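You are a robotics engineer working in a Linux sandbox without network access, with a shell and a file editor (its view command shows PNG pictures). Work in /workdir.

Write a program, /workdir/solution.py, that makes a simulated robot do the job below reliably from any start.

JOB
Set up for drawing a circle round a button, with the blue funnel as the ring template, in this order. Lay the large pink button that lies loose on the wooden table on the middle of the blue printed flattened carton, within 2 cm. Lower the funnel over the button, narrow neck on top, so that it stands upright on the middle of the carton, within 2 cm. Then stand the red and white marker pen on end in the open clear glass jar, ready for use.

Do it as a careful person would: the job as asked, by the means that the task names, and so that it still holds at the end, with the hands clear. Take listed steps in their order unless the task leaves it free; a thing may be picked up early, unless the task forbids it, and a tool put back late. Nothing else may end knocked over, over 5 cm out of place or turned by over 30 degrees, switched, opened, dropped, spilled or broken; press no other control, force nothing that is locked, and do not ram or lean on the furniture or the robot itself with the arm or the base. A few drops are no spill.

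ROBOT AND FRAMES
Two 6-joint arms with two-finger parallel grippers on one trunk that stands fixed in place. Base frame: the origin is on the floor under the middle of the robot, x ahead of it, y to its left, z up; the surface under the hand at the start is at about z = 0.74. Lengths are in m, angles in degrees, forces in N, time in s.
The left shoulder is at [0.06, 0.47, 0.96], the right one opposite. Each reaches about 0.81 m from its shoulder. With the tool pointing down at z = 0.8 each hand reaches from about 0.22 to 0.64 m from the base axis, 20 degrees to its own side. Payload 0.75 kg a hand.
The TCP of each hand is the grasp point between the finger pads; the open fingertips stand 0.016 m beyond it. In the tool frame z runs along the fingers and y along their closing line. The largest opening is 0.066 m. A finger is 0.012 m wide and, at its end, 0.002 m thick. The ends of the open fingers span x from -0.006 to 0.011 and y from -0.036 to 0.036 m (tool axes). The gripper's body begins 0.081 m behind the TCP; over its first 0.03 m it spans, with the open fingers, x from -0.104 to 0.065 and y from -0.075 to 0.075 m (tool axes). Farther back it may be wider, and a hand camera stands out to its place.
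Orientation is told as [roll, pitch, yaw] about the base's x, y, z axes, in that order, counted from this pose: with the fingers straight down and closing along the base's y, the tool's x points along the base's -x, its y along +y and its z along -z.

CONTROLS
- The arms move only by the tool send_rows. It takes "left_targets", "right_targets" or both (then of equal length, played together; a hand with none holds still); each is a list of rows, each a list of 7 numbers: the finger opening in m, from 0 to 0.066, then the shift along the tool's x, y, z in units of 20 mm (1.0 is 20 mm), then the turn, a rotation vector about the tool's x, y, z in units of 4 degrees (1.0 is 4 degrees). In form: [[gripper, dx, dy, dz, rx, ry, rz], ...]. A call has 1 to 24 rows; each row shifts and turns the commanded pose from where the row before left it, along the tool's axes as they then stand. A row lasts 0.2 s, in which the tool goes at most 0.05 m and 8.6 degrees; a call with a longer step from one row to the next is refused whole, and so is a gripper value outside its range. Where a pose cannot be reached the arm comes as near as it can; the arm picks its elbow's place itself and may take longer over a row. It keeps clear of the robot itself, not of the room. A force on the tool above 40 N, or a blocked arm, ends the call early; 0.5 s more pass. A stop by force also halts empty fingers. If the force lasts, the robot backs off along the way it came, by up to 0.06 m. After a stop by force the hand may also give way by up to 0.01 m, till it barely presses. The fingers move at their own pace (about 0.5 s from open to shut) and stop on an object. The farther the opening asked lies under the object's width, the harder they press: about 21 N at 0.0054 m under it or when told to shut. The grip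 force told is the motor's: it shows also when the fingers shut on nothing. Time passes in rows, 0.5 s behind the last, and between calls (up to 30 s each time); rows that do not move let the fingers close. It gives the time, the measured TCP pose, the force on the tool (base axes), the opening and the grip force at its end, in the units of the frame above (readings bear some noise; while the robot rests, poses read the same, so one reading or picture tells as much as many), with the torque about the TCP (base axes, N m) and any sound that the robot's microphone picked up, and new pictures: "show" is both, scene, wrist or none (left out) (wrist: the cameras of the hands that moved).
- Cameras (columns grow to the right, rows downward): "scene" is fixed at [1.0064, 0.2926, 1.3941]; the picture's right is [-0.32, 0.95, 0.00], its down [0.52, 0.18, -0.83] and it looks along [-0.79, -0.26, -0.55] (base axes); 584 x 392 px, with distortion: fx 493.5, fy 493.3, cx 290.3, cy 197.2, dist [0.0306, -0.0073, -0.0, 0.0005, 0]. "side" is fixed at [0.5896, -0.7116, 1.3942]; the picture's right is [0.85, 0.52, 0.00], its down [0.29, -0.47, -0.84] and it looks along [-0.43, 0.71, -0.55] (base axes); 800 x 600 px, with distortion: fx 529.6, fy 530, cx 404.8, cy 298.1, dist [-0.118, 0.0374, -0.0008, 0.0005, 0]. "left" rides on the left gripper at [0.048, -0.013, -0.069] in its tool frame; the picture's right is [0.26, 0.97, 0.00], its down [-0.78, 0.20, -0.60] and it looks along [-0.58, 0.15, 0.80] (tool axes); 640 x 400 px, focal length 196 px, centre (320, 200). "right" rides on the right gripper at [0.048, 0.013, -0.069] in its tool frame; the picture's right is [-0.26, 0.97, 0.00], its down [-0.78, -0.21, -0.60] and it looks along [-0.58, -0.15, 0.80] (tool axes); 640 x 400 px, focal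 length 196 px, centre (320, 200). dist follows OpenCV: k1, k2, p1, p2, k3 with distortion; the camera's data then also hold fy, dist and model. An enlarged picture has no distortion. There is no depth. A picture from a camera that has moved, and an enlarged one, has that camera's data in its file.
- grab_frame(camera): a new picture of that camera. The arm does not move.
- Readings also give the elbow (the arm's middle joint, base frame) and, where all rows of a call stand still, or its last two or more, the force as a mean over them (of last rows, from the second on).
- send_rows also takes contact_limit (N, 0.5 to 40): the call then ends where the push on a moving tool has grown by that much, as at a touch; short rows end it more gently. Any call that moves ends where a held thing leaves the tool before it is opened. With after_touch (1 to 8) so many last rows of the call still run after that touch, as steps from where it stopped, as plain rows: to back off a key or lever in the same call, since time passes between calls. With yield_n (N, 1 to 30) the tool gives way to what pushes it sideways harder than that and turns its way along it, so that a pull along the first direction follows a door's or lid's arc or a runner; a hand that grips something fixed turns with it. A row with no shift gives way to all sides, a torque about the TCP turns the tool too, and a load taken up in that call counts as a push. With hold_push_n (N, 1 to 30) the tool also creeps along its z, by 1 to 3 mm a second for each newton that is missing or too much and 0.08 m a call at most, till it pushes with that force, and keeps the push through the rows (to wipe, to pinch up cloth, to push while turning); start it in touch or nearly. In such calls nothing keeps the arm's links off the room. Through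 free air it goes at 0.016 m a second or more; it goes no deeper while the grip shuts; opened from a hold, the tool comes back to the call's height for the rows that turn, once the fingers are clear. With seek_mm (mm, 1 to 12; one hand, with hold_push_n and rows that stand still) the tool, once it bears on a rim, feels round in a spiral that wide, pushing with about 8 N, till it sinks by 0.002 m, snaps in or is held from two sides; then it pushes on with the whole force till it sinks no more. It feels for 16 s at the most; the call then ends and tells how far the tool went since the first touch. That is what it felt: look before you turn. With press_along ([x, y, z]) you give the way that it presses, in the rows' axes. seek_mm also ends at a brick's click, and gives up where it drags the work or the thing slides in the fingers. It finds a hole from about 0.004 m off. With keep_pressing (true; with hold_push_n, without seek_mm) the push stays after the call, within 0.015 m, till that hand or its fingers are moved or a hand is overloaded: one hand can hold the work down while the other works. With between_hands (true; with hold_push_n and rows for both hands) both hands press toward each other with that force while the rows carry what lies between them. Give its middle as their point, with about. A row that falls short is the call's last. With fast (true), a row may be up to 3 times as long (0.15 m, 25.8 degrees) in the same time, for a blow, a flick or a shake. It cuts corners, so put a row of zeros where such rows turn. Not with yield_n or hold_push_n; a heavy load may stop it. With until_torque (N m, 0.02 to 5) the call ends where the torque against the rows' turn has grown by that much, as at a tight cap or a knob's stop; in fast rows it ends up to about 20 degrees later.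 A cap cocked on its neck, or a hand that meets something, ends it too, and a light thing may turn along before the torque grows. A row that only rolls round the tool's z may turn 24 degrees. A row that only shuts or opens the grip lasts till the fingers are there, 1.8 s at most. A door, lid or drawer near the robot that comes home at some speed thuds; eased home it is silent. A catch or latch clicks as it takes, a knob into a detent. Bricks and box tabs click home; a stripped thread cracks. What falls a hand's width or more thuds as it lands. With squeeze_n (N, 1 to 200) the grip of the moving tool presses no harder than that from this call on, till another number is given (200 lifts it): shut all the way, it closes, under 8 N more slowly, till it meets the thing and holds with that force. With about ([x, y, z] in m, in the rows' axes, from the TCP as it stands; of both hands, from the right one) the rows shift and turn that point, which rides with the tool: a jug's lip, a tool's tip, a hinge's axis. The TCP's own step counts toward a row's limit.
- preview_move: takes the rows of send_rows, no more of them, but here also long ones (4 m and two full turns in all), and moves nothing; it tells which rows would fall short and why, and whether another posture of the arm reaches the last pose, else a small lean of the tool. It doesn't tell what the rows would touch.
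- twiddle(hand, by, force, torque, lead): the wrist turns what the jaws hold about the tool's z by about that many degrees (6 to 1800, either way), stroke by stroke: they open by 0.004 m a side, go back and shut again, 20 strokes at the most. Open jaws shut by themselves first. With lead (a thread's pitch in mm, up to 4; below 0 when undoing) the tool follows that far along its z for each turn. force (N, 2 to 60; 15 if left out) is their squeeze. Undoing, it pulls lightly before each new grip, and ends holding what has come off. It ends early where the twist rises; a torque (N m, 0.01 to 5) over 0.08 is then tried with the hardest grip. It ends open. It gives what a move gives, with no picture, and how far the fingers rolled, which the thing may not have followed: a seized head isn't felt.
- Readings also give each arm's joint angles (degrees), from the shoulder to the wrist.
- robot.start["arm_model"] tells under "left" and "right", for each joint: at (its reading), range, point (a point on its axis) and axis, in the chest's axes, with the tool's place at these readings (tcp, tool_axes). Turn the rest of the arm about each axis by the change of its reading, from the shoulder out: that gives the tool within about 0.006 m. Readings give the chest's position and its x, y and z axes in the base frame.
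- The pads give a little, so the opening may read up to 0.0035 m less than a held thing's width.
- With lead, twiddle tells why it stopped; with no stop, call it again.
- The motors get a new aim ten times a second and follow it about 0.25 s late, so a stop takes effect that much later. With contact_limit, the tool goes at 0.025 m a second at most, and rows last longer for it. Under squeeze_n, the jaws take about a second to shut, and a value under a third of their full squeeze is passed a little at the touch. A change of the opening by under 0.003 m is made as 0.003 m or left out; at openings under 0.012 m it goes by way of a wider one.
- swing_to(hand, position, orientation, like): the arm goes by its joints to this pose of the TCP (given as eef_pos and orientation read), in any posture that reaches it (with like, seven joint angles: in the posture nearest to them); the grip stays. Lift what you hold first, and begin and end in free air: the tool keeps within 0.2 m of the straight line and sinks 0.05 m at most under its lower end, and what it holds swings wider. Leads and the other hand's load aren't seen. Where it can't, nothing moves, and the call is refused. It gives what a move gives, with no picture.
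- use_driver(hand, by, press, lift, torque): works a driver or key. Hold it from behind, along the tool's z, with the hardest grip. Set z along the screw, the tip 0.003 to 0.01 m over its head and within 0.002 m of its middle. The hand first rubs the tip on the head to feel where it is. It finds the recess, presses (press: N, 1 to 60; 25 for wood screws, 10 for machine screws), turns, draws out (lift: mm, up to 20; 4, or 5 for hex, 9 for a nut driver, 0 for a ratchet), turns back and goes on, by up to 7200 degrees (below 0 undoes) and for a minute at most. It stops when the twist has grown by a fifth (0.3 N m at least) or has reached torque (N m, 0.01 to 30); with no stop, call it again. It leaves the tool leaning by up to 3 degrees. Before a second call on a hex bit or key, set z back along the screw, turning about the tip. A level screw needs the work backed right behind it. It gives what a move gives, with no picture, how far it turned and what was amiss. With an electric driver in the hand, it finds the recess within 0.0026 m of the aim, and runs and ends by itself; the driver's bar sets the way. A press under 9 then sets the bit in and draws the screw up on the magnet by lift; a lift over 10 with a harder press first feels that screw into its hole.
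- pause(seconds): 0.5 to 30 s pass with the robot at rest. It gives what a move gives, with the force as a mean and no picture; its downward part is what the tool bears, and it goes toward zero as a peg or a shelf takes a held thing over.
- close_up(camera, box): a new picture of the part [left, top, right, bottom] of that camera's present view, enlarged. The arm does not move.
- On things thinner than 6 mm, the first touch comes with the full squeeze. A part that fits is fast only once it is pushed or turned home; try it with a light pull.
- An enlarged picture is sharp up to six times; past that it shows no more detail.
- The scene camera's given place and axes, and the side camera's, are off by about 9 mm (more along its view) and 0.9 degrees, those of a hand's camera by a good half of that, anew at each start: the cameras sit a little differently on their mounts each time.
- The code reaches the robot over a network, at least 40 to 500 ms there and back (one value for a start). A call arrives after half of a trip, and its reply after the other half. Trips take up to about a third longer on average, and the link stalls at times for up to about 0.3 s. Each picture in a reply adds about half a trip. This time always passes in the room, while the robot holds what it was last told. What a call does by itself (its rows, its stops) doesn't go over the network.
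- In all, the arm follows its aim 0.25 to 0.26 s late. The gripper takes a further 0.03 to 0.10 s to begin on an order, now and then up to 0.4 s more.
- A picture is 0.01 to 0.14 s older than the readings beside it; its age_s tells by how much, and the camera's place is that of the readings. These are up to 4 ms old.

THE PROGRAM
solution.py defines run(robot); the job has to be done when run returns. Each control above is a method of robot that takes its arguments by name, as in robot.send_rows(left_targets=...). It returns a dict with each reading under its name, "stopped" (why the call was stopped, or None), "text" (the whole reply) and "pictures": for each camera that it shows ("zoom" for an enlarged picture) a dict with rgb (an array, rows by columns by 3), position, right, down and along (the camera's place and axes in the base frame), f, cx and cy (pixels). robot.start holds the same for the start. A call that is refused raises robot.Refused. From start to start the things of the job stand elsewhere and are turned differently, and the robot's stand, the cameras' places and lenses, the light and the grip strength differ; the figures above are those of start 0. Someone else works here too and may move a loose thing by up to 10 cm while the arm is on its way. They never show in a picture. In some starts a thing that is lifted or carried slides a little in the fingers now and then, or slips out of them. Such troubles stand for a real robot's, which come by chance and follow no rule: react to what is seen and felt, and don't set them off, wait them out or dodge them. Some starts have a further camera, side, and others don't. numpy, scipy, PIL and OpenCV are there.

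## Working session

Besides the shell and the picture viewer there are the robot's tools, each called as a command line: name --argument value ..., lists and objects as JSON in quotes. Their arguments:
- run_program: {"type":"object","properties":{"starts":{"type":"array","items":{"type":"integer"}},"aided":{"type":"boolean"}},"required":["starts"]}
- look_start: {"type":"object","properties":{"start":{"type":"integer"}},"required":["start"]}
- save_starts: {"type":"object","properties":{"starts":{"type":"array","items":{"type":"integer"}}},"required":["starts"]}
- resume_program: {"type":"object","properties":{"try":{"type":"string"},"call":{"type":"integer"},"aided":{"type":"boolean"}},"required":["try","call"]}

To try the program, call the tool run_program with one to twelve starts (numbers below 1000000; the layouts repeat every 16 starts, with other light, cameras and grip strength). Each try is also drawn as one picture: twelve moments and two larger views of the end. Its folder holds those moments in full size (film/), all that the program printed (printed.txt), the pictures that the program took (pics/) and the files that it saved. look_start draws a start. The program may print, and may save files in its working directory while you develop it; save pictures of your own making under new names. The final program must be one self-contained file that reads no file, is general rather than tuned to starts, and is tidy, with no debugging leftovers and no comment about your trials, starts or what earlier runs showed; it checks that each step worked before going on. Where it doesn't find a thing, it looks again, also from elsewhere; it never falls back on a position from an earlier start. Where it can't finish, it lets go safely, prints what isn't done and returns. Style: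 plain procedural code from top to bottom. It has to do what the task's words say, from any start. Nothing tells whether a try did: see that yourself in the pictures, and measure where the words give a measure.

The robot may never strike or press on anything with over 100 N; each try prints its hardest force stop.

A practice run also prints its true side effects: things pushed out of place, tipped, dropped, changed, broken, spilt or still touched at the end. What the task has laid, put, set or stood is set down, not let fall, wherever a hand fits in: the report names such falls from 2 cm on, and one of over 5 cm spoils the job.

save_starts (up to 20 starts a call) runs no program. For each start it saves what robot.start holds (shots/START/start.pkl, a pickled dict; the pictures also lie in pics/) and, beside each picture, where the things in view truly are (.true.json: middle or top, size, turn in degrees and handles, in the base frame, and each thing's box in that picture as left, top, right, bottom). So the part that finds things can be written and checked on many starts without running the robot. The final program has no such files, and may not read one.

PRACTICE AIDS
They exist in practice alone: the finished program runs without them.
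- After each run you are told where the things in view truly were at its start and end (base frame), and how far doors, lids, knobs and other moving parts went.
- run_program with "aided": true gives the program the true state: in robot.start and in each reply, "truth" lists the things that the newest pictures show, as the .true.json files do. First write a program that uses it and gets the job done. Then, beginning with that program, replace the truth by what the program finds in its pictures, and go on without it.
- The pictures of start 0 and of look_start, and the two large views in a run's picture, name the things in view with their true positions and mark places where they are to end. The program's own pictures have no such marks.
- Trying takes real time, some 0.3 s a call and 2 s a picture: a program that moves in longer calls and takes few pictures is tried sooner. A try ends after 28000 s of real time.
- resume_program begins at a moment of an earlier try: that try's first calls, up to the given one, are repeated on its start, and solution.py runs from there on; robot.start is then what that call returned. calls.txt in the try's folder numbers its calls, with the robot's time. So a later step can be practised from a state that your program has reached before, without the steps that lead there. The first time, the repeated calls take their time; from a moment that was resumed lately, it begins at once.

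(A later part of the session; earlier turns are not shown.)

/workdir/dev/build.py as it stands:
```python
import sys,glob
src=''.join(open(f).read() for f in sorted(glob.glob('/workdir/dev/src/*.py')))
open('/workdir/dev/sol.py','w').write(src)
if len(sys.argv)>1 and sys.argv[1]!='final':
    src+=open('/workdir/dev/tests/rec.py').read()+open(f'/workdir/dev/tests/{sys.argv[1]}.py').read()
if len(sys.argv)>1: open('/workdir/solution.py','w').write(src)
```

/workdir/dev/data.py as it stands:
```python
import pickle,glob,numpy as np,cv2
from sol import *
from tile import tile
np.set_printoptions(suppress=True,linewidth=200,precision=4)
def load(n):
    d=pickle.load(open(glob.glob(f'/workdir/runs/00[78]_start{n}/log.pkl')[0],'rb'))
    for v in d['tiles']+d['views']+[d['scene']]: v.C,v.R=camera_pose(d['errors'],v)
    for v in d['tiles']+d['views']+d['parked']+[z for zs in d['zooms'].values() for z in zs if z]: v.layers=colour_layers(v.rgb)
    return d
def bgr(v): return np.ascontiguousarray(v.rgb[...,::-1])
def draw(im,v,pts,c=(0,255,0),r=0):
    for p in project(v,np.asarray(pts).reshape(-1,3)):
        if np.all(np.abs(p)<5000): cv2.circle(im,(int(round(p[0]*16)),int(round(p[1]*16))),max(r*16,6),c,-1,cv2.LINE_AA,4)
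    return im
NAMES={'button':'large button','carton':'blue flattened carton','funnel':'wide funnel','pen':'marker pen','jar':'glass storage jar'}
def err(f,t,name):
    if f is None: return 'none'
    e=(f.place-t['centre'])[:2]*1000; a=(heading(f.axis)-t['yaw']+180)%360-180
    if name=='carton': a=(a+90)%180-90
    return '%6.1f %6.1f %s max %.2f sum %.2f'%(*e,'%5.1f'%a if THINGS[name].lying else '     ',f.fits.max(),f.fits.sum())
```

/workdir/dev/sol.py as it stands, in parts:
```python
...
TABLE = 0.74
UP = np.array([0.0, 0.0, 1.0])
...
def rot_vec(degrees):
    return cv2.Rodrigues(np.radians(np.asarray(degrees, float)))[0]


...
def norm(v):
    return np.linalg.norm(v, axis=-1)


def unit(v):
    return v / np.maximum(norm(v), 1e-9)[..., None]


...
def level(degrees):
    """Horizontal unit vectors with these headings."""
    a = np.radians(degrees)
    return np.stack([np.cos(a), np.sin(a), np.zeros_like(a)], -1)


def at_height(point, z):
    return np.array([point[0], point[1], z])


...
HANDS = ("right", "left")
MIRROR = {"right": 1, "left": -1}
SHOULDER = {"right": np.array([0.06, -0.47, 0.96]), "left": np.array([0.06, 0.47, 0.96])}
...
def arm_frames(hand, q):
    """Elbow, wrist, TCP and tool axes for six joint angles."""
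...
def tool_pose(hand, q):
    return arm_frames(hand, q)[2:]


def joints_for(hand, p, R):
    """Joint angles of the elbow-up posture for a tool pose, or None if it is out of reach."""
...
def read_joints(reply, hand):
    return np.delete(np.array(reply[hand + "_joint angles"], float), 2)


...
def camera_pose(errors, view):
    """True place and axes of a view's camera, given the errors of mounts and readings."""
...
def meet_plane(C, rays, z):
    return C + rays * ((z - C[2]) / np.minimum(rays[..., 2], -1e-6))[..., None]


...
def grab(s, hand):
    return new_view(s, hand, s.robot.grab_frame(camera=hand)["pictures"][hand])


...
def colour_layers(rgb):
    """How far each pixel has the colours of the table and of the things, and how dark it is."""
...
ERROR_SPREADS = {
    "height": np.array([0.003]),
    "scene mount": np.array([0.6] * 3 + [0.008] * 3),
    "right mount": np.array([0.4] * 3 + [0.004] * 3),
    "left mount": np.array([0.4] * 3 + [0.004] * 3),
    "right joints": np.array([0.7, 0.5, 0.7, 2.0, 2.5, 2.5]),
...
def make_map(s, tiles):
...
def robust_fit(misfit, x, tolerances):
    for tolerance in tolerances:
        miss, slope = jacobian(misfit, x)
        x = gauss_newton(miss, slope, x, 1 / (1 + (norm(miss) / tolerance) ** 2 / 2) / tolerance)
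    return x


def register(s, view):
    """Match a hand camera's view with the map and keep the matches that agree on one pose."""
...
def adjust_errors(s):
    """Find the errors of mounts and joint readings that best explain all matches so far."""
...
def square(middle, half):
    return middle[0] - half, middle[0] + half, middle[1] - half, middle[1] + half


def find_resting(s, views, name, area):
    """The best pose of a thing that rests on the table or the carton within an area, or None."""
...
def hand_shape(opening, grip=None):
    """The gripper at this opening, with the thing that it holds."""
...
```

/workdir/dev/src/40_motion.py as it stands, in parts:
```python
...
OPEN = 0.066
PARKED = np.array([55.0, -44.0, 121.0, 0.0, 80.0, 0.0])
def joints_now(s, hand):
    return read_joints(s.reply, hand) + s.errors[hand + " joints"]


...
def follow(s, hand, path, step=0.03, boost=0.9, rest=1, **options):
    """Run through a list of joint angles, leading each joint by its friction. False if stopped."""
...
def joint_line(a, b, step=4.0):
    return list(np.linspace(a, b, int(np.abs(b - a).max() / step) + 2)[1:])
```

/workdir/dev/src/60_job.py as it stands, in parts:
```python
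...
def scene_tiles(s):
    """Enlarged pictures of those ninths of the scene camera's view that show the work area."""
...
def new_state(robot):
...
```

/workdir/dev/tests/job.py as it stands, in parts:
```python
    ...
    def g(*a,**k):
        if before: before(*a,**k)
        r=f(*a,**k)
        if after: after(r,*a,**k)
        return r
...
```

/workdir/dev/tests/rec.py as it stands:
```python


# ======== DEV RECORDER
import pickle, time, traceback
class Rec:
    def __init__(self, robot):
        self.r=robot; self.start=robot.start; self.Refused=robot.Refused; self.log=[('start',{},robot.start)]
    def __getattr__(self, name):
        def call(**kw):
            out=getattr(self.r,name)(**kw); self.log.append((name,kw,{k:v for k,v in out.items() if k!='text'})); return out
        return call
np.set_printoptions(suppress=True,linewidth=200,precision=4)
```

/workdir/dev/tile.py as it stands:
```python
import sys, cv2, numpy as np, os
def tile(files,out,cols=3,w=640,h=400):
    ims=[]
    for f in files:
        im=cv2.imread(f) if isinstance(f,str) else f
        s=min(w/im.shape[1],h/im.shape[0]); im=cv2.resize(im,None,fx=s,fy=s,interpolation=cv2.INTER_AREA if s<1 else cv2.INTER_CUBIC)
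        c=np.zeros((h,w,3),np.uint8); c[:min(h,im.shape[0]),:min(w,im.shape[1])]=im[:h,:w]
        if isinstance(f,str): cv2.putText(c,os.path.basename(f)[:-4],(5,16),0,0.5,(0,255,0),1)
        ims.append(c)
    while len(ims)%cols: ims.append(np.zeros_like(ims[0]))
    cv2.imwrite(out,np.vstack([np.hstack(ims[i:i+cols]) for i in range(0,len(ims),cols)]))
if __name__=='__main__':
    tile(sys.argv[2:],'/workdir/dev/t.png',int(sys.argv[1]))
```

```bash
cd /workdir/dev; head -40 ../runs/009_start34/printed.txt | cut -c1-260; cat > h1.py <<'E'
from data import *
import sys
L=pickle.load(open(sys.argv[1]+'/log.pkl','rb')); a,b=int(sys.argv[2]),int(sys.argv[3]); hand=sys.argv[4]
from scipy.spatial.transform import Rotation as Ro
def pose(r): return np.array(r[hand+'_eef_pos']), Ro.from_euler('xyz',r[hand+'_orientation'],degrees=True).as_matrix()@np.diag([-1,1,-1.])
np.set_printoptions(precision=2)
prev=None
for i,(n,k,r) in enumerate(L):
    if hand+'_joint angles' not in r: continue
    q=read_joints(r,hand)
    if a<=i<=b and n=='send_rows' and hand+'_targets' in k:
        rows=np.array(k[hand+'_targets']); p,R=tool_pose(hand,prev)
        for w in rows: p=p+R@w[1:4]*.02; R=R@rot_vec(w[4:]*4)
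        c=joints_for(hand,p,R)
        print(i,'t %.1f'%r['t'],len(rows),'dcmd',None if c is None else c-prev,'dq',q-prev,'F',r[hand+'_ft_force'],bool(r['stopped']))
    prev=q
E
python3 h1.py ../runs/009_start34 70 130 right
```

```text
misfit 0.0007 matches 10 height 0.1
   99 #40   notice carton True [0.3889 0.0313 0.744 ] hd -6 moved -1.0 0.74
   99 #40   notice button True [ 0.6111 -0.1211  0.74  ] hd 0 moved -1.0 1.0
   99 #40   notice funnel True [ 0.3155 -0.259   0.74  ] hd 0 moved -1.0 0.88
   99 #40   notice pen True [0.3366 0.2697 0.749 ] hd 91 moved -1.0 1.0
   99 #40   notice jar True [0.5075 0.2306 0.74  ] hd 0 moved -1.0 0.8
   99 #49 NEXT button button 269.5 funnel 297.9
  130 #56 lower right p [ 0.6094 -0.1221  0.7579] az 30 tilt 25 flip 0 cost 1.9
  136 #59   STOP stopped in row 2 (right hand): the force on the tool changed by as much as was asked; the commanded pose now lies on the row's line, as far along as the tool got [ 0.6092 -0.1228  0.7891]
       42:(-1.6 -1.1 -6.4|-7) 30:(1.4 -0.2 6.6|3) 20:(-0.2 -0.7 11.2|-2) left 31.2
Trying again: the fingers met something on their way to the button
  148 #71   notice pen True [0.336  0.2788 0.749 ] hd 91 moved 9.8 [0.47 0.   0.93]
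  148 #71 NEXT button button 269.7 funnel 298.2
  165 #78 lower right p [ 0.6094 -0.1222  0.7579] az 30 tilt 25 flip 0 cost 1.9
  170 #81   STOP stopped in row 2 (right hand): the force on the tool changed by as much as was asked; the commanded pose now lies on the row's line, as far along as the tool got [ 0.6058 -0.1233  0.775 ]
  172 #82   STOP stopped in row 2 (right hand): the force on the tool changed by as much as was asked; the commanded pose now lies on the row's line, as far along as the tool got [ 0.6093 -0.1221  0.7783]
       42:(3.1 -0.2 -0.5|4) 30:(-3.1 -0.8 -8.5|4) 20:(-3.6 -1.1 -2.9|-2) 12:(-0.1 0.1 8.4|-1) left 20.4
Trying again: the fingers met something on their way to the button
  184 #94 NEXT button button 269.6 funnel 297.6
  201 #101 lower right p [ 0.6094 -0.1222  0.7579] az 30 tilt 25 flip 0 cost 1.9
  208 #105   STOP stopped in row 2 (right hand): the force on the tool changed by as much as was asked; the commanded pose now lies on the row's line, as far along as the tool got [ 0.6059 -0.1232  0.7653]
  210 #107   STOP stopped in row 2 (right hand): the force on the tool changed by as much as was asked; the commanded pose now lies on the row's line, as far along as the tool got [ 0.6096 -0.1219  0.7651]
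       42:(0.7 -0.1 -2.1|4) 30:(0.2 -0.3 -2.8|5) 20:(-2.5 -0.7 -6.9|4) 12:(-3.4 -1.0 -4.6|-2) 5:(1.3 1.1 4.8|1) -2:(0.2 0.4 9.2|1) left 7.2
Trying again: the fingers met something on their way to the button
  223 #119 NEXT button button 269.6 funnel 298.2
  240 #126 lower right p [ 0.6095 -0.1221  0.7579] az 30 tilt 25 flip 0 cost 1.9
  246 #129   STOP stopped in row 3 (right hand): the force on the tool changed by as much as was asked; the commanded pose now lies on the row's line, as far along as the tool got [ 0.606  -0.1215  0.7738]
  247 #130   STOP stopped in row 2 (right hand): the force on the tool changed by as much as was asked; the commanded pose now lies on the row's line, as far along as the tool got [ 0.6064 -0.123   0.7732]
  248 #131   STOP stopped in row 3 (right hand): the force on the tool changed by as much as was asked; the commanded pose now lies on the row's line, as far along as the tool got [ 0.6095 -0.1201  0.7739]
       42:(2.7 0.4 1.0|4) 30:(-0.2 0.9 -1.0|5) 20:(-3.4 0.6 -4.1|-1) 12:(-3.1 -0.9 3.3|-1) 5:(-0.0 2.0 11.1|-2) left 16.1
Trying again: the fingers met something on their way to the button
  261 #143 NEXT button button 269.7 funnel 297.9
  278 #150 lower right p [ 0.6094 -0.1221  0.7579] az 30 tilt 25 flip 0 cost 1.9
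  283 #153   STOP stopped in row 2 (right hand): the force on the tool changed by as much as was asked; the commanded pose now lies on the row's line, as far along as the tool got [ 0.6069 -0.1256  0.7767]
  285 #154   STOP stopped in row 2 (right hand): the force on the tool changed by as much as was asked; the commanded pose now lies on the row's line, as far along as the tool got [ 0.6082 -0.1231  0.7802]
       42:(2.3 0.3 2.2|5) 30:(-0.5 -2.0 -1.0|4) 20:(-2.5 -3.5 -1.2|-4) 12:(-1.2 -1.0 10.3|0) left 22.3
Trying again: the fingers met something on their way to the button
  297 #166 NEXT button button 269.9 funnel 298.1
  314 #173 lower right p [ 0.6094 -0.1221  0.7579] az 30 tilt 25 flip 0 cost 1.9
  318 #175   STOP stopped in row 1 (right hand): the force on the tool changed by as much as was asked; the commanded pose now lies on the row's line, as far along as the tool got [ 0.6092 -0.1226  0.7964]
73 t 156.2 3 dcmd [ 0. -0.  0.  0.  0.  0.] dq [0. 0. 0. 0. 0. 0.] F [0.5, 4.1, 3.5] False
74 t 161.7 24 dcmd [-16.99  71.47 -49.53  -0.47 -23.73   2.15] dq [-16.8  70.7 -48.1  -0.2 -23.7   1.7] F [-16.2, -11.5, -3.2] False
75 t 164.8 12 dcmd [ -6.89  29.05 -19.    -0.28 -10.53   0.79] dq [ -6.9  29.8 -20.6   0.1  -9.3   0.9] F [-21.1, -13.5, 3.2] False
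79 t 167.7 4 dcmd [ 0.51  0.46  1.84 -0.76 -1.71  0.12] dq [ 0.1  1.1  0.  -0.9 -1.4  0.2] F [-2.4, -2.8, 4.2] False
80 t 169.3 4 dcmd [ 0.14  1.05  1.27  0.31 -1.6  -0.02] dq [ 0.2  1.   1.8  0.2 -2.  -0.2] F [-8.3, -6.0, 3.5] False
81 t 170.5 2 dcmd [-0.13  1.   -0.73 -0.35 -0.99  0.22] dq [ 0.   0.5 -0.2  0.   0.   0.1] F [2.0, 1.5, -2.4] True
82 t 171.8 2 dcmd [-0.1   1.08 -0.83 -0.39 -1.72  0.29] dq [-0.1  0.  -0.4  0.1 -0.5 -0.1] F [2.8, 2.2, -1.3] True
83 t 177.3 24 dcmd [ 13.96 -65.16  42.07   0.89  23.86  -2.29] dq [ 14.9 -65.1  42.9  -0.6  23.   -0.8] F [10.8, 9.8, 5.7] False
84 t 181.0 15 dcmd [ 10.68 -37.18  26.16  -0.19  12.64   0.56] dq [ 10.8 -38.5  26.1  -0.2  12.9   0.4] F [4.4, 6.9, 5.6] False
96 t 192.5 3 dcmd [ 0.  0.  0. -0. -0.  0.] dq [0. 0. 0. 0. 0. 0.] F [2.7, 4.3, 2.5] False
97 t 198.2 24 dcmd [-18.54  71.74 -50.45   0.59 -23.23   0.36] dq [-18.4  71.8 -50.3   0.9 -22.5   0.1] F [-13.7, -11.0, -1.9] False
98 t 201.2 12 dcmd [ -7.5   29.18 -19.61   0.09 -10.1    0.24] dq [ -7.5  29.2 -20.1   0.1  -9.8   0.4] F [-22.2, -14.3, 2.5] False
102 t 204.2 4 dcmd [ 0.51  0.56  1.84 -0.51 -1.51  0.33] dq [ 0.2  1.1  0.4 -0.4 -1.1  0.5] F [-1.1, -2.1, 3.6] False
103 t 205.7 4 dcmd [ 0.04  1.06  0.86 -0.   -1.7  -0.32] dq [ 0.   1.   0.6  0.  -1.7 -0.3] F [3.4, 1.5, 4.9] False
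104 t 207.0 3 dcmd [ 0.04  0.99  0.28 -0.03 -1.04  0.02] dq [ 0.1  1.1  0.5  0.  -1.1 -0.2] F [-5.2, -3.7, 4.5] False
105 t 208.2 2 dcmd [-0.13  0.82 -0.77 -0.06 -0.79  0.33] dq [ 0.   0.7 -0.4  0.1  0.2 -0.1] F [0.3, 0.1, -1.7] True
106 t 209.2 2 dcmd [-0.1   0.63  0.04 -0.41 -1.88  0.52] dq [ 0.   0.   0.  -0.4 -1.6  0.5] F [2.2, 1.8, 1.4] False
107 t 210.5 2 dcmd [-0.08  1.15 -0.36  0.43 -0.68 -0.17] dq [0.  0.2 0.  0.  0.2 0.1] F [-16.2, -10.3, 0.9] True
108 t 216.0 24 dcmd [ 13.89 -66.11  42.27   1.45  24.66  -2.61] dq [ 14.1 -66.5  42.6   0.8  24.3  -2. ] F [11.1, 9.7, 4.9] False
109 t 219.7 15 dcmd [  9.59 -37.68  26.03   0.27  13.23  -0.52] dq [  9.7 -38.7  26.2   0.1  12.9  -0.8] F [1.5, 8.1, 7.2] False
121 t 231.1 3 dcmd [ 0.  0. -0. -0.  0.  0.] dq [-0.1  0.   0.   0.   0.   0. ] F [2.1, 4.9, 2.2] False
122 t 236.6 24 dcmd [-17.21  71.95 -50.37  -0.33 -23.1    1.93] dq [-17.   71.4 -49.1  -0.2 -23.1   1.8] F [-14.3, -12.0, -2.2] False
123 t 239.7 12 dcmd [ -7.02  29.27 -19.44  -0.23 -10.18   0.69] dq [ -7.1  30.  -21.    0.1  -9.1   0.5] F [-22.6, -14.0, 3.6] False
127 t 242.6 4 dcmd [ 0.61  0.4   1.74 -0.56 -1.46  0.12] dq [ 0.2  0.6  0.6 -0.4 -1.8  0.4] F [5.8, 3.2, 4.0] False
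128 t 243.9 3 dcmd [ 0.15  1.12  0.52 -0.21 -1.25 -0.25] dq [ 0.3  1.1  0.5 -0.6 -1.1 -0.1] F [5.4, 3.5, 5.2] False
129 t 245.7 3 dcmd [-0.29  0.99  0.07  0.46 -1.05 -0.07] dq [ 0.   1.1  0.2  0.6 -0.5 -0.3] F [-2.9, -2.4, -0.8] True
130 t 246.8 2 dcmd [-0.3   0.83 -0.62 -0.49 -1.47  0.4 ] dq [ 0.   0.   0.1 -0.6  0.   0.4] F [14.5, 10.7, -1.1] True
```

```bash
cd /workdir/dev; sed -n 60,75p ../runs/009_start34/calls.txt; ls ../runs/009_start34/pics/*.png | sed -n 18,45p; cat > h2.py <<'E'
from data import *
for n in range(16,32):
    d=load(n); s=SimpleNamespace(matches=[],errors=d['errors']); make_map(s,d['tiles']); out=str(n)
    for v in d['parked']+[d['views'][1],d['views'][6]]:
        s.matches=[]
        if register(s,v):
            _,rays,sr=s.matches[0]; e=(meet_plane(v.C,rays@v.R.T,TABLE)-meet_plane(s.map.C,sr@s.map.R.T,TABLE))[:,:2]*1000
            out+=' | %s %5.1f %5.1f'%(v.camera[0],*e.mean(0))
        else: out+=' |   -          '
    print(out)
E
OMP_NUM_THREADS=1 python3 h2.py
```

```text
60 141.4 s send_rows
61 144.7 s send_rows
62 147.8 s send_rows
63 148.0 s close_up
64 148.3 s close_up
65 148.6 s close_up
66 149.3 s close_up
67 149.6 s close_up
68 150.0 s close_up
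69 150.3 s close_up
70 150.6 s close_up
71 150.9 s close_up
72 154.9 s send_rows
73 156.2 s send_rows
74 161.7 s send_rows
75 164.8 s send_rows
../runs/009_start34/pics/041_left.png
../runs/009_start34/pics/045_left.png
../runs/009_start34/pics/048_left.png
../runs/009_start34/pics/052_right.png
../runs/009_start34/pics/054_left.png
../runs/009_start34/pics/055_zoom.png
../runs/009_start34/pics/057_zoom.png
../runs/009_start34/pics/058_zoom.png
../runs/009_start34/pics/059_zoom.png
../runs/009_start34/pics/060_zoom.png
../runs/009_start34/pics/061_zoom.png
../runs/009_start34/pics/062_zoom.png
../runs/009_start34/pics/063_zoom.png
../runs/009_start34/pics/064_zoom.png
../runs/009_start34/pics/071_zoom.png
../runs/009_start34/pics/072_zoom.png
../runs/009_start34/pics/073_zoom.png
../runs/009_start34/pics/082_zoom.png
../runs/009_start34/pics/083_zoom.png
../runs/009_start34/pics/084_zoom.png
../runs/009_start34/pics/085_zoom.png
../runs/009_start34/pics/086_zoom.png
../runs/009_start34/pics/087_zoom.png
../runs/009_start34/pics/088_zoom.png
../runs/009_start34/pics/089_zoom.png
../runs/009_start34/pics/090_zoom.png
../runs/009_start34/pics/097_zoom.png
../runs/009_start34/pics/098_zoom.png
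16 | r   0.7  -2.0 | l  -1.4   1.7 | r   0.2  -0.2 | l  -0.2  -0.3
17 | r  -1.5  -4.8 | l   1.2  -0.8 | r  -0.0   0.2 | l  -0.2   0.4
18 | r   0.5   0.5 | l  -7.1  14.7 | r  -0.0  -0.1 | l   1.1  -0.4
19 | r   0.6  -1.2 | l   0.3   0.4 | r   0.1   0.1 | l  -0.1  -0.1
20 | r  -0.6  -0.7 | l  -1.1   0.4 | r  -0.0  -0.1 | l   0.1  -0.0
21 | r  -0.7  -4.2 | l  -2.3   2.7 | r   0.2  -0.4 | l  -0.1   0.1
22 | r  -3.7 -11.9 | l  -1.0   5.9 | r  -0.2  -0.2 | l   0.3  -0.2
23 | r   2.2   0.7 | l  -0.9  -0.1 | r   0.4   1.0 | l   0.0   0.2
24 | r  -0.9  -1.5 | l   1.1   1.9 | r   0.1   0.1 | l  -0.4   1.0
25 | r  -0.8  -1.9 | l   0.9  -0.8 | r   0.2  -0.1 | l   0.2  -0.1
26 | r   0.9   0.3 | l  -0.4   0.6 | r   0.0   0.1 | l  -0.0  -0.1
27 | r   0.8  -0.9 | l   0.8  -1.1 | r   0.1   0.1 | l  -0.2   0.3
28 | r   0.1  -4.7 | l   0.3   0.5 | r   0.2  -0.0 | l   0.2  -0.5
29 | r  -2.0  -2.6 | l  -1.8   2.7 | r  -0.2  -0.4 | l   0.4  -0.5
30 | r  -1.1  -0.5 | l  -0.9   0.2 | r  -0.4   0.1 | l   0.2  -0.2
31 | r  -0.2  -1.2 | l   1.0   1.1 | r  -0.1  -0.2 | l  -0.1   0.6
```

```bash
cd /workdir/dev; cat > h3.py <<'E'
from data import *
rng=np.random.default_rng(3); Q=[]
while len(Q)<22:
    q=rng.uniform([-10,-45,40,-100,20,-165],[70,55,145,100,115,165])
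    e,w,p,R=arm_frames('right',q); C=p+R@[.048,.013,-.069]; d=R@unit(np.array([-.15,-.05,1]))
    if d[2]>-.6 or p[2]<.93 or p[0]<.2 or p[1]>.05 or p[1]<-.55: continue
    hit=meet_plane(C,d,TABLE)
    if not(.3<hit[0]<.6 and -.35<hit[1]<.15): continue
    if Q and min(np.abs((q-k)/[80,100,105,200,95,330]).sum() for k in Q)<.75: continue
    Q.append(q)
Q=np.round(Q); order=[int(np.argmin(np.abs(Q-PARKED).sum(1)))]
while len(order)<len(Q): order.append(min((i for i in range(len(Q)) if i not in order),key=lambda i:np.abs(Q[i]-Q[order[-1]]).sum()))
Q=Q[order]; print(Q.astype(int).tolist())
sh=hand_shape(OPEN)
for a,b in zip([PARKED,*Q],[*Q,PARKED]):
    print(round(min((lambda p,R:(p[2]+sh[:,:3]@R[2]-sh[:,3]).min())(*tool_pose('right',q)) for q in joint_line(a,b)),3),end=' ')
np.save('Q.npy',Q)
E
python3 h3.py
```

```text
[[63, -10, 116, -41, 67, 7], [69, -35, 130, -20, 44, -21], [43, -20, 132, -3, 29, 34], [26, -15, 111, 8, 59, 90], [12, 10, 85, 9, 100, 83], [41, 22, 77, 30, 75, 65], [12, 10, 107, 34, 51, 48], [-10, -11, 121, 37, 73, 54], [-6, -14, 96, 40, 90, -44], [19, 19, 84, 39, 85, -61], [14, -20, 71, 19, 108, -38], [-3, 42, 48, 21, 104, 24], [60, 27, 51, -11, 92, 18], [45, 4, 56, -4, 109, 51], [12, 36, 57, 9, 108, 145], [21, -18, 143, 9, 21, 129], [27, -42, 130, -11, 57, -126], [60, -17, 99, -20, 78, -100], [51, 32, 61, 4, 74, -146], [6, 8, 44, 5, 115, -142], [37, 45, 44, -28, 98, -59], [35, 6, 108, 31, 50, -158]]
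0.993 0.997 0.967 0.97 1.005 0.971 0.908 0.921 0.982 0.971 1.004 0.938 0.943 1.067 0.94 0.901 0.902 1.055 0.951 0.976 0.94 0.925 0.932 
```

```bash
cd /workdir/dev; cat > tests/t3.py <<'E'
QQ=np.array([[63, -10, 116, -41, 67, 7], [69, -35, 130, -20, 44, -21], [43, -20, 132, -3, 29, 34], [26, -15, 111, 8, 59, 90], [12, 10, 85, 9, 100, 83], [41, 22, 77, 30, 75, 65], [12, 10, 107, 34, 51, 48], [-10, -11, 121, 37, 73, 54], [-6, -14, 96, 40, 90, -44], [19, 19, 84, 39, 85, -61], [14, -20, 71, 19, 108, -38], [-3, 42, 48, 21, 104, 24], [60, 27, 51, -11, 92, 18], [45, 4, 56, -4, 109, 51], [12, 36, 57, 9, 108, 145], [21, -18, 143, 9, 21, 129], [27, -42, 130, -11, 57, -126], [60, -17, 99, -20, 78, -100], [51, 32, 61, 4, 74, -146], [6, 8, 44, 5, 115, -142], [37, 45, 44, -28, 98, -59], [35, 6, 108, 31, 50, -158],[35,42,52,0,60,0],[25,45,45,0,75,0],[50,35,50,0,75,0]],float)
def run(robot):
    robot=Rec(robot); extra={}
    try:
        s=new_state(robot)
        for h in HANDS: follow(s,h,joint_line(joints_now(s,h),PARKED))
        tiles=scene_tiles(s); views=[]
        for h in HANDS:
            for q in list(QQ)+[PARKED]:
                q0=joints_now(s,h)
                follow(s,h,joint_line(q0,q),rest=2); v=grab(s,h); v.came=q-q0; views.append(v)
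        truth={}
        for t in robot.start['truth']: truth.setdefault(t['name'],t)
        for v in tiles+views+[s.scene]: v.layers=None
        extra=dict(tiles=tiles,views=views,scene=s.scene,truth=truth,model=robot.start['arm_model'])
    finally:
        pickle.dump(extra,open('log.pkl','wb'))
_run=run
E
python3 build.py t3
```

```text
(no output)
```

run_program --starts '[18,22,25,17]' --aided true

```text
start 18: the program ran to its end; ended at 280 s after 126 calls; force stops 0; side effects: none; picture: runs/010_start18/film.png
truly, at the start (base frame, m): large button middle [0.606, -0.117, 0.742], turned -159.0 degrees; blue flattened carton middle [0.383, 0.033, 0.742], turned 174.0 degrees; wide funnel middle [0.313, -0.257, 0.777], turned -166.0 degrees; marker pen middle [0.329, 0.271, 0.749], turned 92.0 degrees; glass storage jar middle [0.499, 0.233, 0.806], turned 93.0 degrees; bag of safety pins middle [0.606, 0.156, 0.747], turned 90.0 degrees; bag of white labels middle [0.629, 0.163, 0.751], turned 90.0 degrees
truly, at the end (base frame, m): large button middle [0.606, -0.117, 0.742], turned -159.0 degrees; blue flattened carton middle [0.383, 0.033, 0.742], turned 174.0 degrees; wide funnel middle [0.313, -0.257, 0.777], turned -166.0 degrees; marker pen middle [0.329, 0.271, 0.749], turned 92.0 degrees; glass storage jar middle [0.499, 0.233, 0.806], turned 93.0 degrees

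start 22: the program ran to its end; ended at 266 s after 127 calls; force stops 0; side effects: none; picture: runs/010_start22/film.png
truly, at the start (base frame, m): large button middle [0.585, -0.118, 0.742], turned 86.0 degrees; blue flattened carton middle [0.309, -0.008, 0.742], turned -118.0 degrees; wide funnel middle [0.341, -0.304, 0.777], turned -167.0 degrees; marker pen middle [0.336, 0.231, 0.749], turned 164.0 degrees; glass storage jar middle [0.472, 0.328, 0.806], turned -37.0 degrees; bag of safety pins middle [0.606, 0.205, 0.747], turned 90.0 degrees; bag of white labels middle [0.629, 0.212, 0.751], turned 90.0 degrees
truly, at the end (base frame, m): large button middle [0.585, -0.118, 0.742], turned 86.0 degrees; blue flattened carton middle [0.309, -0.008, 0.742], turned -118.0 degrees; wide funnel middle [0.341, -0.304, 0.777], turned -167.0 degrees; marker pen middle [0.336, 0.231, 0.749], turned 164.0 degrees; glass storage jar middle [0.472, 0.328, 0.806], turned -37.0 degrees

start 25: the program ran to its end; ended at 265 s after 127 calls; force stops 0; side effects: none; picture: runs/010_start25/film.png
truly, at the start (base frame, m): large button middle [0.579, -0.198, 0.742], turned -4.0 degrees; blue flattened carton middle [0.394, -0.043, 0.742], turned -169.0 degrees; wide funnel middle [0.422, -0.323, 0.777], turned 69.0 degrees; marker pen middle [0.365, 0.208, 0.749], turned 0.0 degrees; glass storage jar middle [0.396, 0.283, 0.806], turned -162.0 degrees
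truly, at the end (base frame, m): large button middle [0.579, -0.198, 0.742], turned -4.0 degrees; blue flattened carton middle [0.394, -0.043, 0.742], turned -169.0 degrees; wide funnel middle [0.422, -0.323, 0.777], turned 69.0 degrees; marker pen middle [0.365, 0.208, 0.749], turned 0.0 degrees; glass storage jar middle [0.396, 0.283, 0.806], turned -162.0 degrees

start 17: the program ran to its end; ended at 276 s after 126 calls; force stops 0; side effects: none; picture: runs/010_start17/film.png
truly, at the start (base frame, m): large button middle [0.59, -0.127, 0.742], turned 8.0 degrees; blue flattened carton middle [0.321, 0.015, 0.742], turned 35.0 degrees; wide funnel middle [0.264, -0.257, 0.777], turned -43.0 degrees; marker pen middle [0.259, 0.238, 0.749], turned 117.0 degrees; glass storage jar middle [0.365, 0.242, 0.806], turned -21.0 degrees
truly, at the end (base frame, m): large button middle [0.59, -0.127, 0.742], turned 8.0 degrees; blue flattened carton middle [0.321, 0.015, 0.742], turned 35.0 degrees; wide funnel middle [0.264, -0.257, 0.777], turned -43.0 degrees; marker pen middle [0.259, 0.238, 0.749], turned 117.0 degrees; glass storage jar middle [0.365, 0.242, 0.806], turned -21.0 degrees
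```

```bash
cd /workdir/dev; cat > k1.py <<'E'
from data import *
import sys
out={}
for n in (17,18,22,25):
    d=pickle.load(open(f'/workdir/runs/010_start{n}/log.pkl','rb'))
    s=SimpleNamespace(matches=[],errors={k:np.zeros_like(v) for k,v in ERROR_SPREADS.items()},scene=d['scene'],things={})
    for v in d['tiles']+d['views']: v.layers=colour_layers(v.rgb)
    for it in range(2):
        make_map(s,d['tiles']); s.matches=[]
        for v in d['views']: register(s,v)
        m=adjust_errors(s)
        for v in d['tiles']+d['views']+[s.scene]: v.C,v.R=camera_pose(s.errors,v)
        print(n,len(s.matches),m)
    # scene rays to things
    ties=[]
    for k in ('carton','button','funnel','pen'):
        c=np.array(d['truth'][NAMES[k]]['centre']); f=find_resting(s,d['tiles'],k,square(c,.06))
        ties.append(((f.place-s.scene.C)@s.scene.R,at_height(c,f.place[2])))
    for v in d['tiles']+d['views']+[s.scene]: v.layers=v.rgb=None
    out[n]=dict(matches=s.matches,errors=s.errors,scene=s.scene,ties=ties,model=d['model'])
pickle.dump(out,open('k1.pkl','wb'))
E
cat > k2.py <<'E'
from data import *
import sys
D=pickle.load(open('k1.pkl','rb'))
def fk(hand,q,e,v):
    m=MIRROR[hand]; g=lambda k,n:e.get(hand+k,np.zeros(n))
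    q=q+g(' joints',6)
    el,w,p,R=arm_frames(hand,q); rad=level(m*q[0])
    r=lambda a,b:(a-b)@rad
    com=w+.08*R[:,2]
    tau=np.array([0,(r(el,SHOULDER[hand])*.5+r((el+w)/2,SHOULDER[hand])*.5+r(com,SHOULDER[hand]))/.8-1,(r((el+w)/2,el)*.5+r(com,el))/.35-1,
        np.cross(R[:,2],-UP)@unit(w-el)*m, np.cross(R[:,2],-UP)@unit(np.cross(w-el,R[:,2])),0])
    mid=np.array([35,15,85,0,75,0])
    q=q+g(' sag',6)*tau+g(' gain',6)*(q-mid)/60+g(' lash',6)*np.sign(v.came)+g(' sin',6)*np.sin(np.radians(q-mid))+g(' cos',6)*(np.cos(np.radians(q-mid))-1)
    el,w,p,R=arm_frames(hand,q)
    L=g(' links',4); p=p+L[0]*unit(el-SHOULDER[hand])+L[1]*unit(w-el)+L[2]*rad+L[3]*np.cross(UP,rad)
    T=rot_vec(np.append(g(' tilt',2),0))
    return SHOULDER[hand]+T@(p-SHOULDER[hand])+g(' base',3),T@R
def cpose(e,v):
    mount=e[v.camera+' mount']; C,R=v.told_C+v.told_R@mount[3:],v.told_R@rot_vec(mount[:3])
    if v.camera in HANDS:
        tp,tR=tool_pose(v.camera,v.joints); p,R2=fk(v.camera,v.joints,e,v); ch=R2@tR.T
        C,R=p+ch@(C-tp),ch@R
    return C+UP*e.get('height',0),R
EXT={'sag':[1e-6,.7,.7,1,1,1e-6],'gain':[.7]*6,'lash':[.3]*6,'links':[.003]*4,'tilt':[.7]*2,'base':[.006]*3,'sin':[1.]*6,'cos':[1.]*6}
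def fit(d,ext,use=None):
    sp={k:v for k,v in ERROR_SPREADS.items()}
    for h in HANDS:
        sp[h+' joints']=np.array([2,1,1,3,3,3.])
        for k in ext: sp[h+' '+k]=np.array(EXT[k])
    S=np.concatenate(list(sp.values())); cuts=np.cumsum([len(v) for v in sp.values()])[:-1]
    E=lambda x:dict(zip(sp,np.split(x*S,cuts)))
    def mis(x,M):
        e=E(x); sC,sR=cpose(e,d['scene']); P=[]
        for v,rays,sr in M:
            C,R=cpose(e,v); P.append(meet_plane(C,rays@R.T,TABLE)-meet_plane(sC,sr@sR.T,TABLE))
        return np.concatenate(P)[:,:2]
    M=d['matches'] if use is None else [m for m in d['matches'] if use(m[0])]
    x=robust_fit(lambda x:mis(x,M),np.zeros(len(S)),(.02,.005,.002,.002))
    e=E(x); per=np.array([norm(mis(x,[m]).mean(0)) for m in d['matches']])*1000
    sC,sR=cpose(e,d['scene']); tie=np.array([(meet_plane(sC,r@sR.T,c[2])-c)[:2] for r,c in d['ties']])*1000
    return e,per,tie,np.median(norm(mis(x,M)))*1000
if __name__=='__main__':
  for ext in eval(sys.argv[1]):
    o='%-28s'%'+'.join(ext)
    for n,d in D.items():
        e,per,tie,med=fit(d,ext)
        o+=' | med %.2f rms %.2f max %4.1f tie %4.1f'%(med,np.sqrt((per**2).mean()),per.max(),np.sqrt((tie**2).sum(1).mean()))
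    print(o,flush=True)
E
export OMP_NUM_THREADS=1; python3 k1.py; python3 k2.py "[[],['sag'],['gain'],['lash'],['links']]" > o1.txt & python3 k2.py "[['tilt'],['base'],['base','tilt'],['sin','cos']]" > o2.txt; wait; cat o1.txt o2.txt
```

```text
17 52 0.0009653126581415641
17 52 0.0009804213962201537
18 51 0.0010058793702114627
18 52 0.0010192434843741137
22 52 0.0011883147637061363
22 52 0.0011931884848854985
25 51 0.0008215102846164735
25 52 0.0008161668197174659
                             | med 0.98 rms 0.99 max  2.9 tie  6.9 | med 1.02 rms 1.69 max  8.7 tie  8.9 | med 1.21 rms 1.25 max  4.7 tie  5.8 | med 0.81 rms 0.70 max  1.6 tie  6.5
sag                          | med 0.83 rms 0.74 max  2.3 tie  7.3 | med 0.88 rms 1.43 max  7.8 tie  8.4 | med 1.07 rms 1.11 max  4.5 tie  5.5 | med 0.75 rms 0.59 max  1.5 tie  6.8
gain                         | med 0.77 rms 0.69 max  2.1 tie  7.6 | med 0.81 rms 1.44 max  8.0 tie  8.3 | med 1.02 rms 1.10 max  5.1 tie  4.4 | med 0.71 rms 0.60 max  1.6 tie  7.3
lash                         | med 0.92 rms 0.90 max  1.9 tie  6.8 | med 0.96 rms 1.74 max  9.4 tie  8.5 | med 1.13 rms 1.21 max  4.8 tie  5.7 | med 0.78 rms 0.67 max  1.7 tie  6.4
links                        | med 0.78 rms 0.69 max  2.1 tie  9.1 | med 0.75 rms 1.42 max  7.5 tie 10.4 | med 1.05 rms 1.18 max  4.5 tie  6.1 | med 0.66 rms 0.56 max  1.2 tie  7.6
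tilt                         | med 0.74 rms 0.69 max  2.7 tie  6.4 | med 0.93 rms 1.67 max  8.8 tie  9.3 | med 0.86 rms 1.16 max  4.9 tie  6.0 | med 0.65 rms 0.52 max  1.1 tie  5.4
base                         | med 0.71 rms 0.66 max  2.5 tie  9.8 | med 0.76 rms 1.59 max  8.3 tie  6.1 | med 1.11 rms 1.27 max  5.3 tie  2.9 | med 0.70 rms 0.62 max  1.3 tie  2.3
base+tilt                    | med 0.52 rms 0.52 max  2.4 tie  9.8 | med 0.67 rms 1.61 max  8.6 tie  6.1 | med 0.79 rms 1.16 max  5.4 tie  2.1 | med 0.55 rms 0.46 max  1.1 tie  2.0
sin+cos                      | med 0.74 rms 0.66 max  1.6 tie  7.7 | med 0.83 rms 1.34 max  7.5 tie  8.3 | med 1.01 rms 0.91 max  3.4 tie  4.2 | med 0.70 rms 0.55 max  1.6 tie  7.3
```

```bash
cd /workdir; ls; ls dev dev/src dev/tests; wc -l dev/src/*; ls runs
```

```text
dev
pics
runs
shots
solution.py
start0
dev:
Q.npy
__pycache__
ba0.pkl
ba13.pkl
ba4.pkl
build.py
cam.py
data.py
e1.py
e10.py
e11.py
e12.py
e2.py
e3.py
e4.py
e5.py
e6.py
e7.py
e8.py
e9.py
f1.py
f2.py
f3.py
f4.py
f5.py
f6.py
f7.py
f8.py
f9.py
fakes.pkl
g1.py
g2.py
g3.py
h1.py
h2.py
h3.py
k1.pkl
k1.py
k2.py
kin.py
list.py
m1.png
m2.png
m3.png
mont.py
o1.txt
o2.txt
reg.py
reg0.pkl
reg13.pkl
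reg4.pkl
sol.py
src
t.png
tests
tile.py

dev/src:
10_base.py
20_camera.py
30_find.py
40_motion.py
45_clear.py
50_plan.py
55_act.py
60_job.py

dev/tests:
job.py
rec.py
t1.py
t2.py
t3.py
  108 dev/src/10_base.py
  229 dev/src/20_camera.py
  168 dev/src/30_find.py
   66 dev/src/40_motion.py
  120 dev/src/45_clear.py
  128 dev/src/50_plan.py
  162 dev/src/55_act.py
  129 dev/src/60_job.py
 1110 total
003_start0
004_start0
004_start13
004_start4
005_start0
005_start14
006_start1
006_start15
007_start16
007_start17
007_start18
007_start19
007_start20
007_start21
007_start22
007_start23
008_start24
008_start25
008_start26
008_start27
008_start28
008_start29
008_start30
008_start31
009_start32
009_start33
009_start34
010_start17
010_start18
010_start22
010_start25
```

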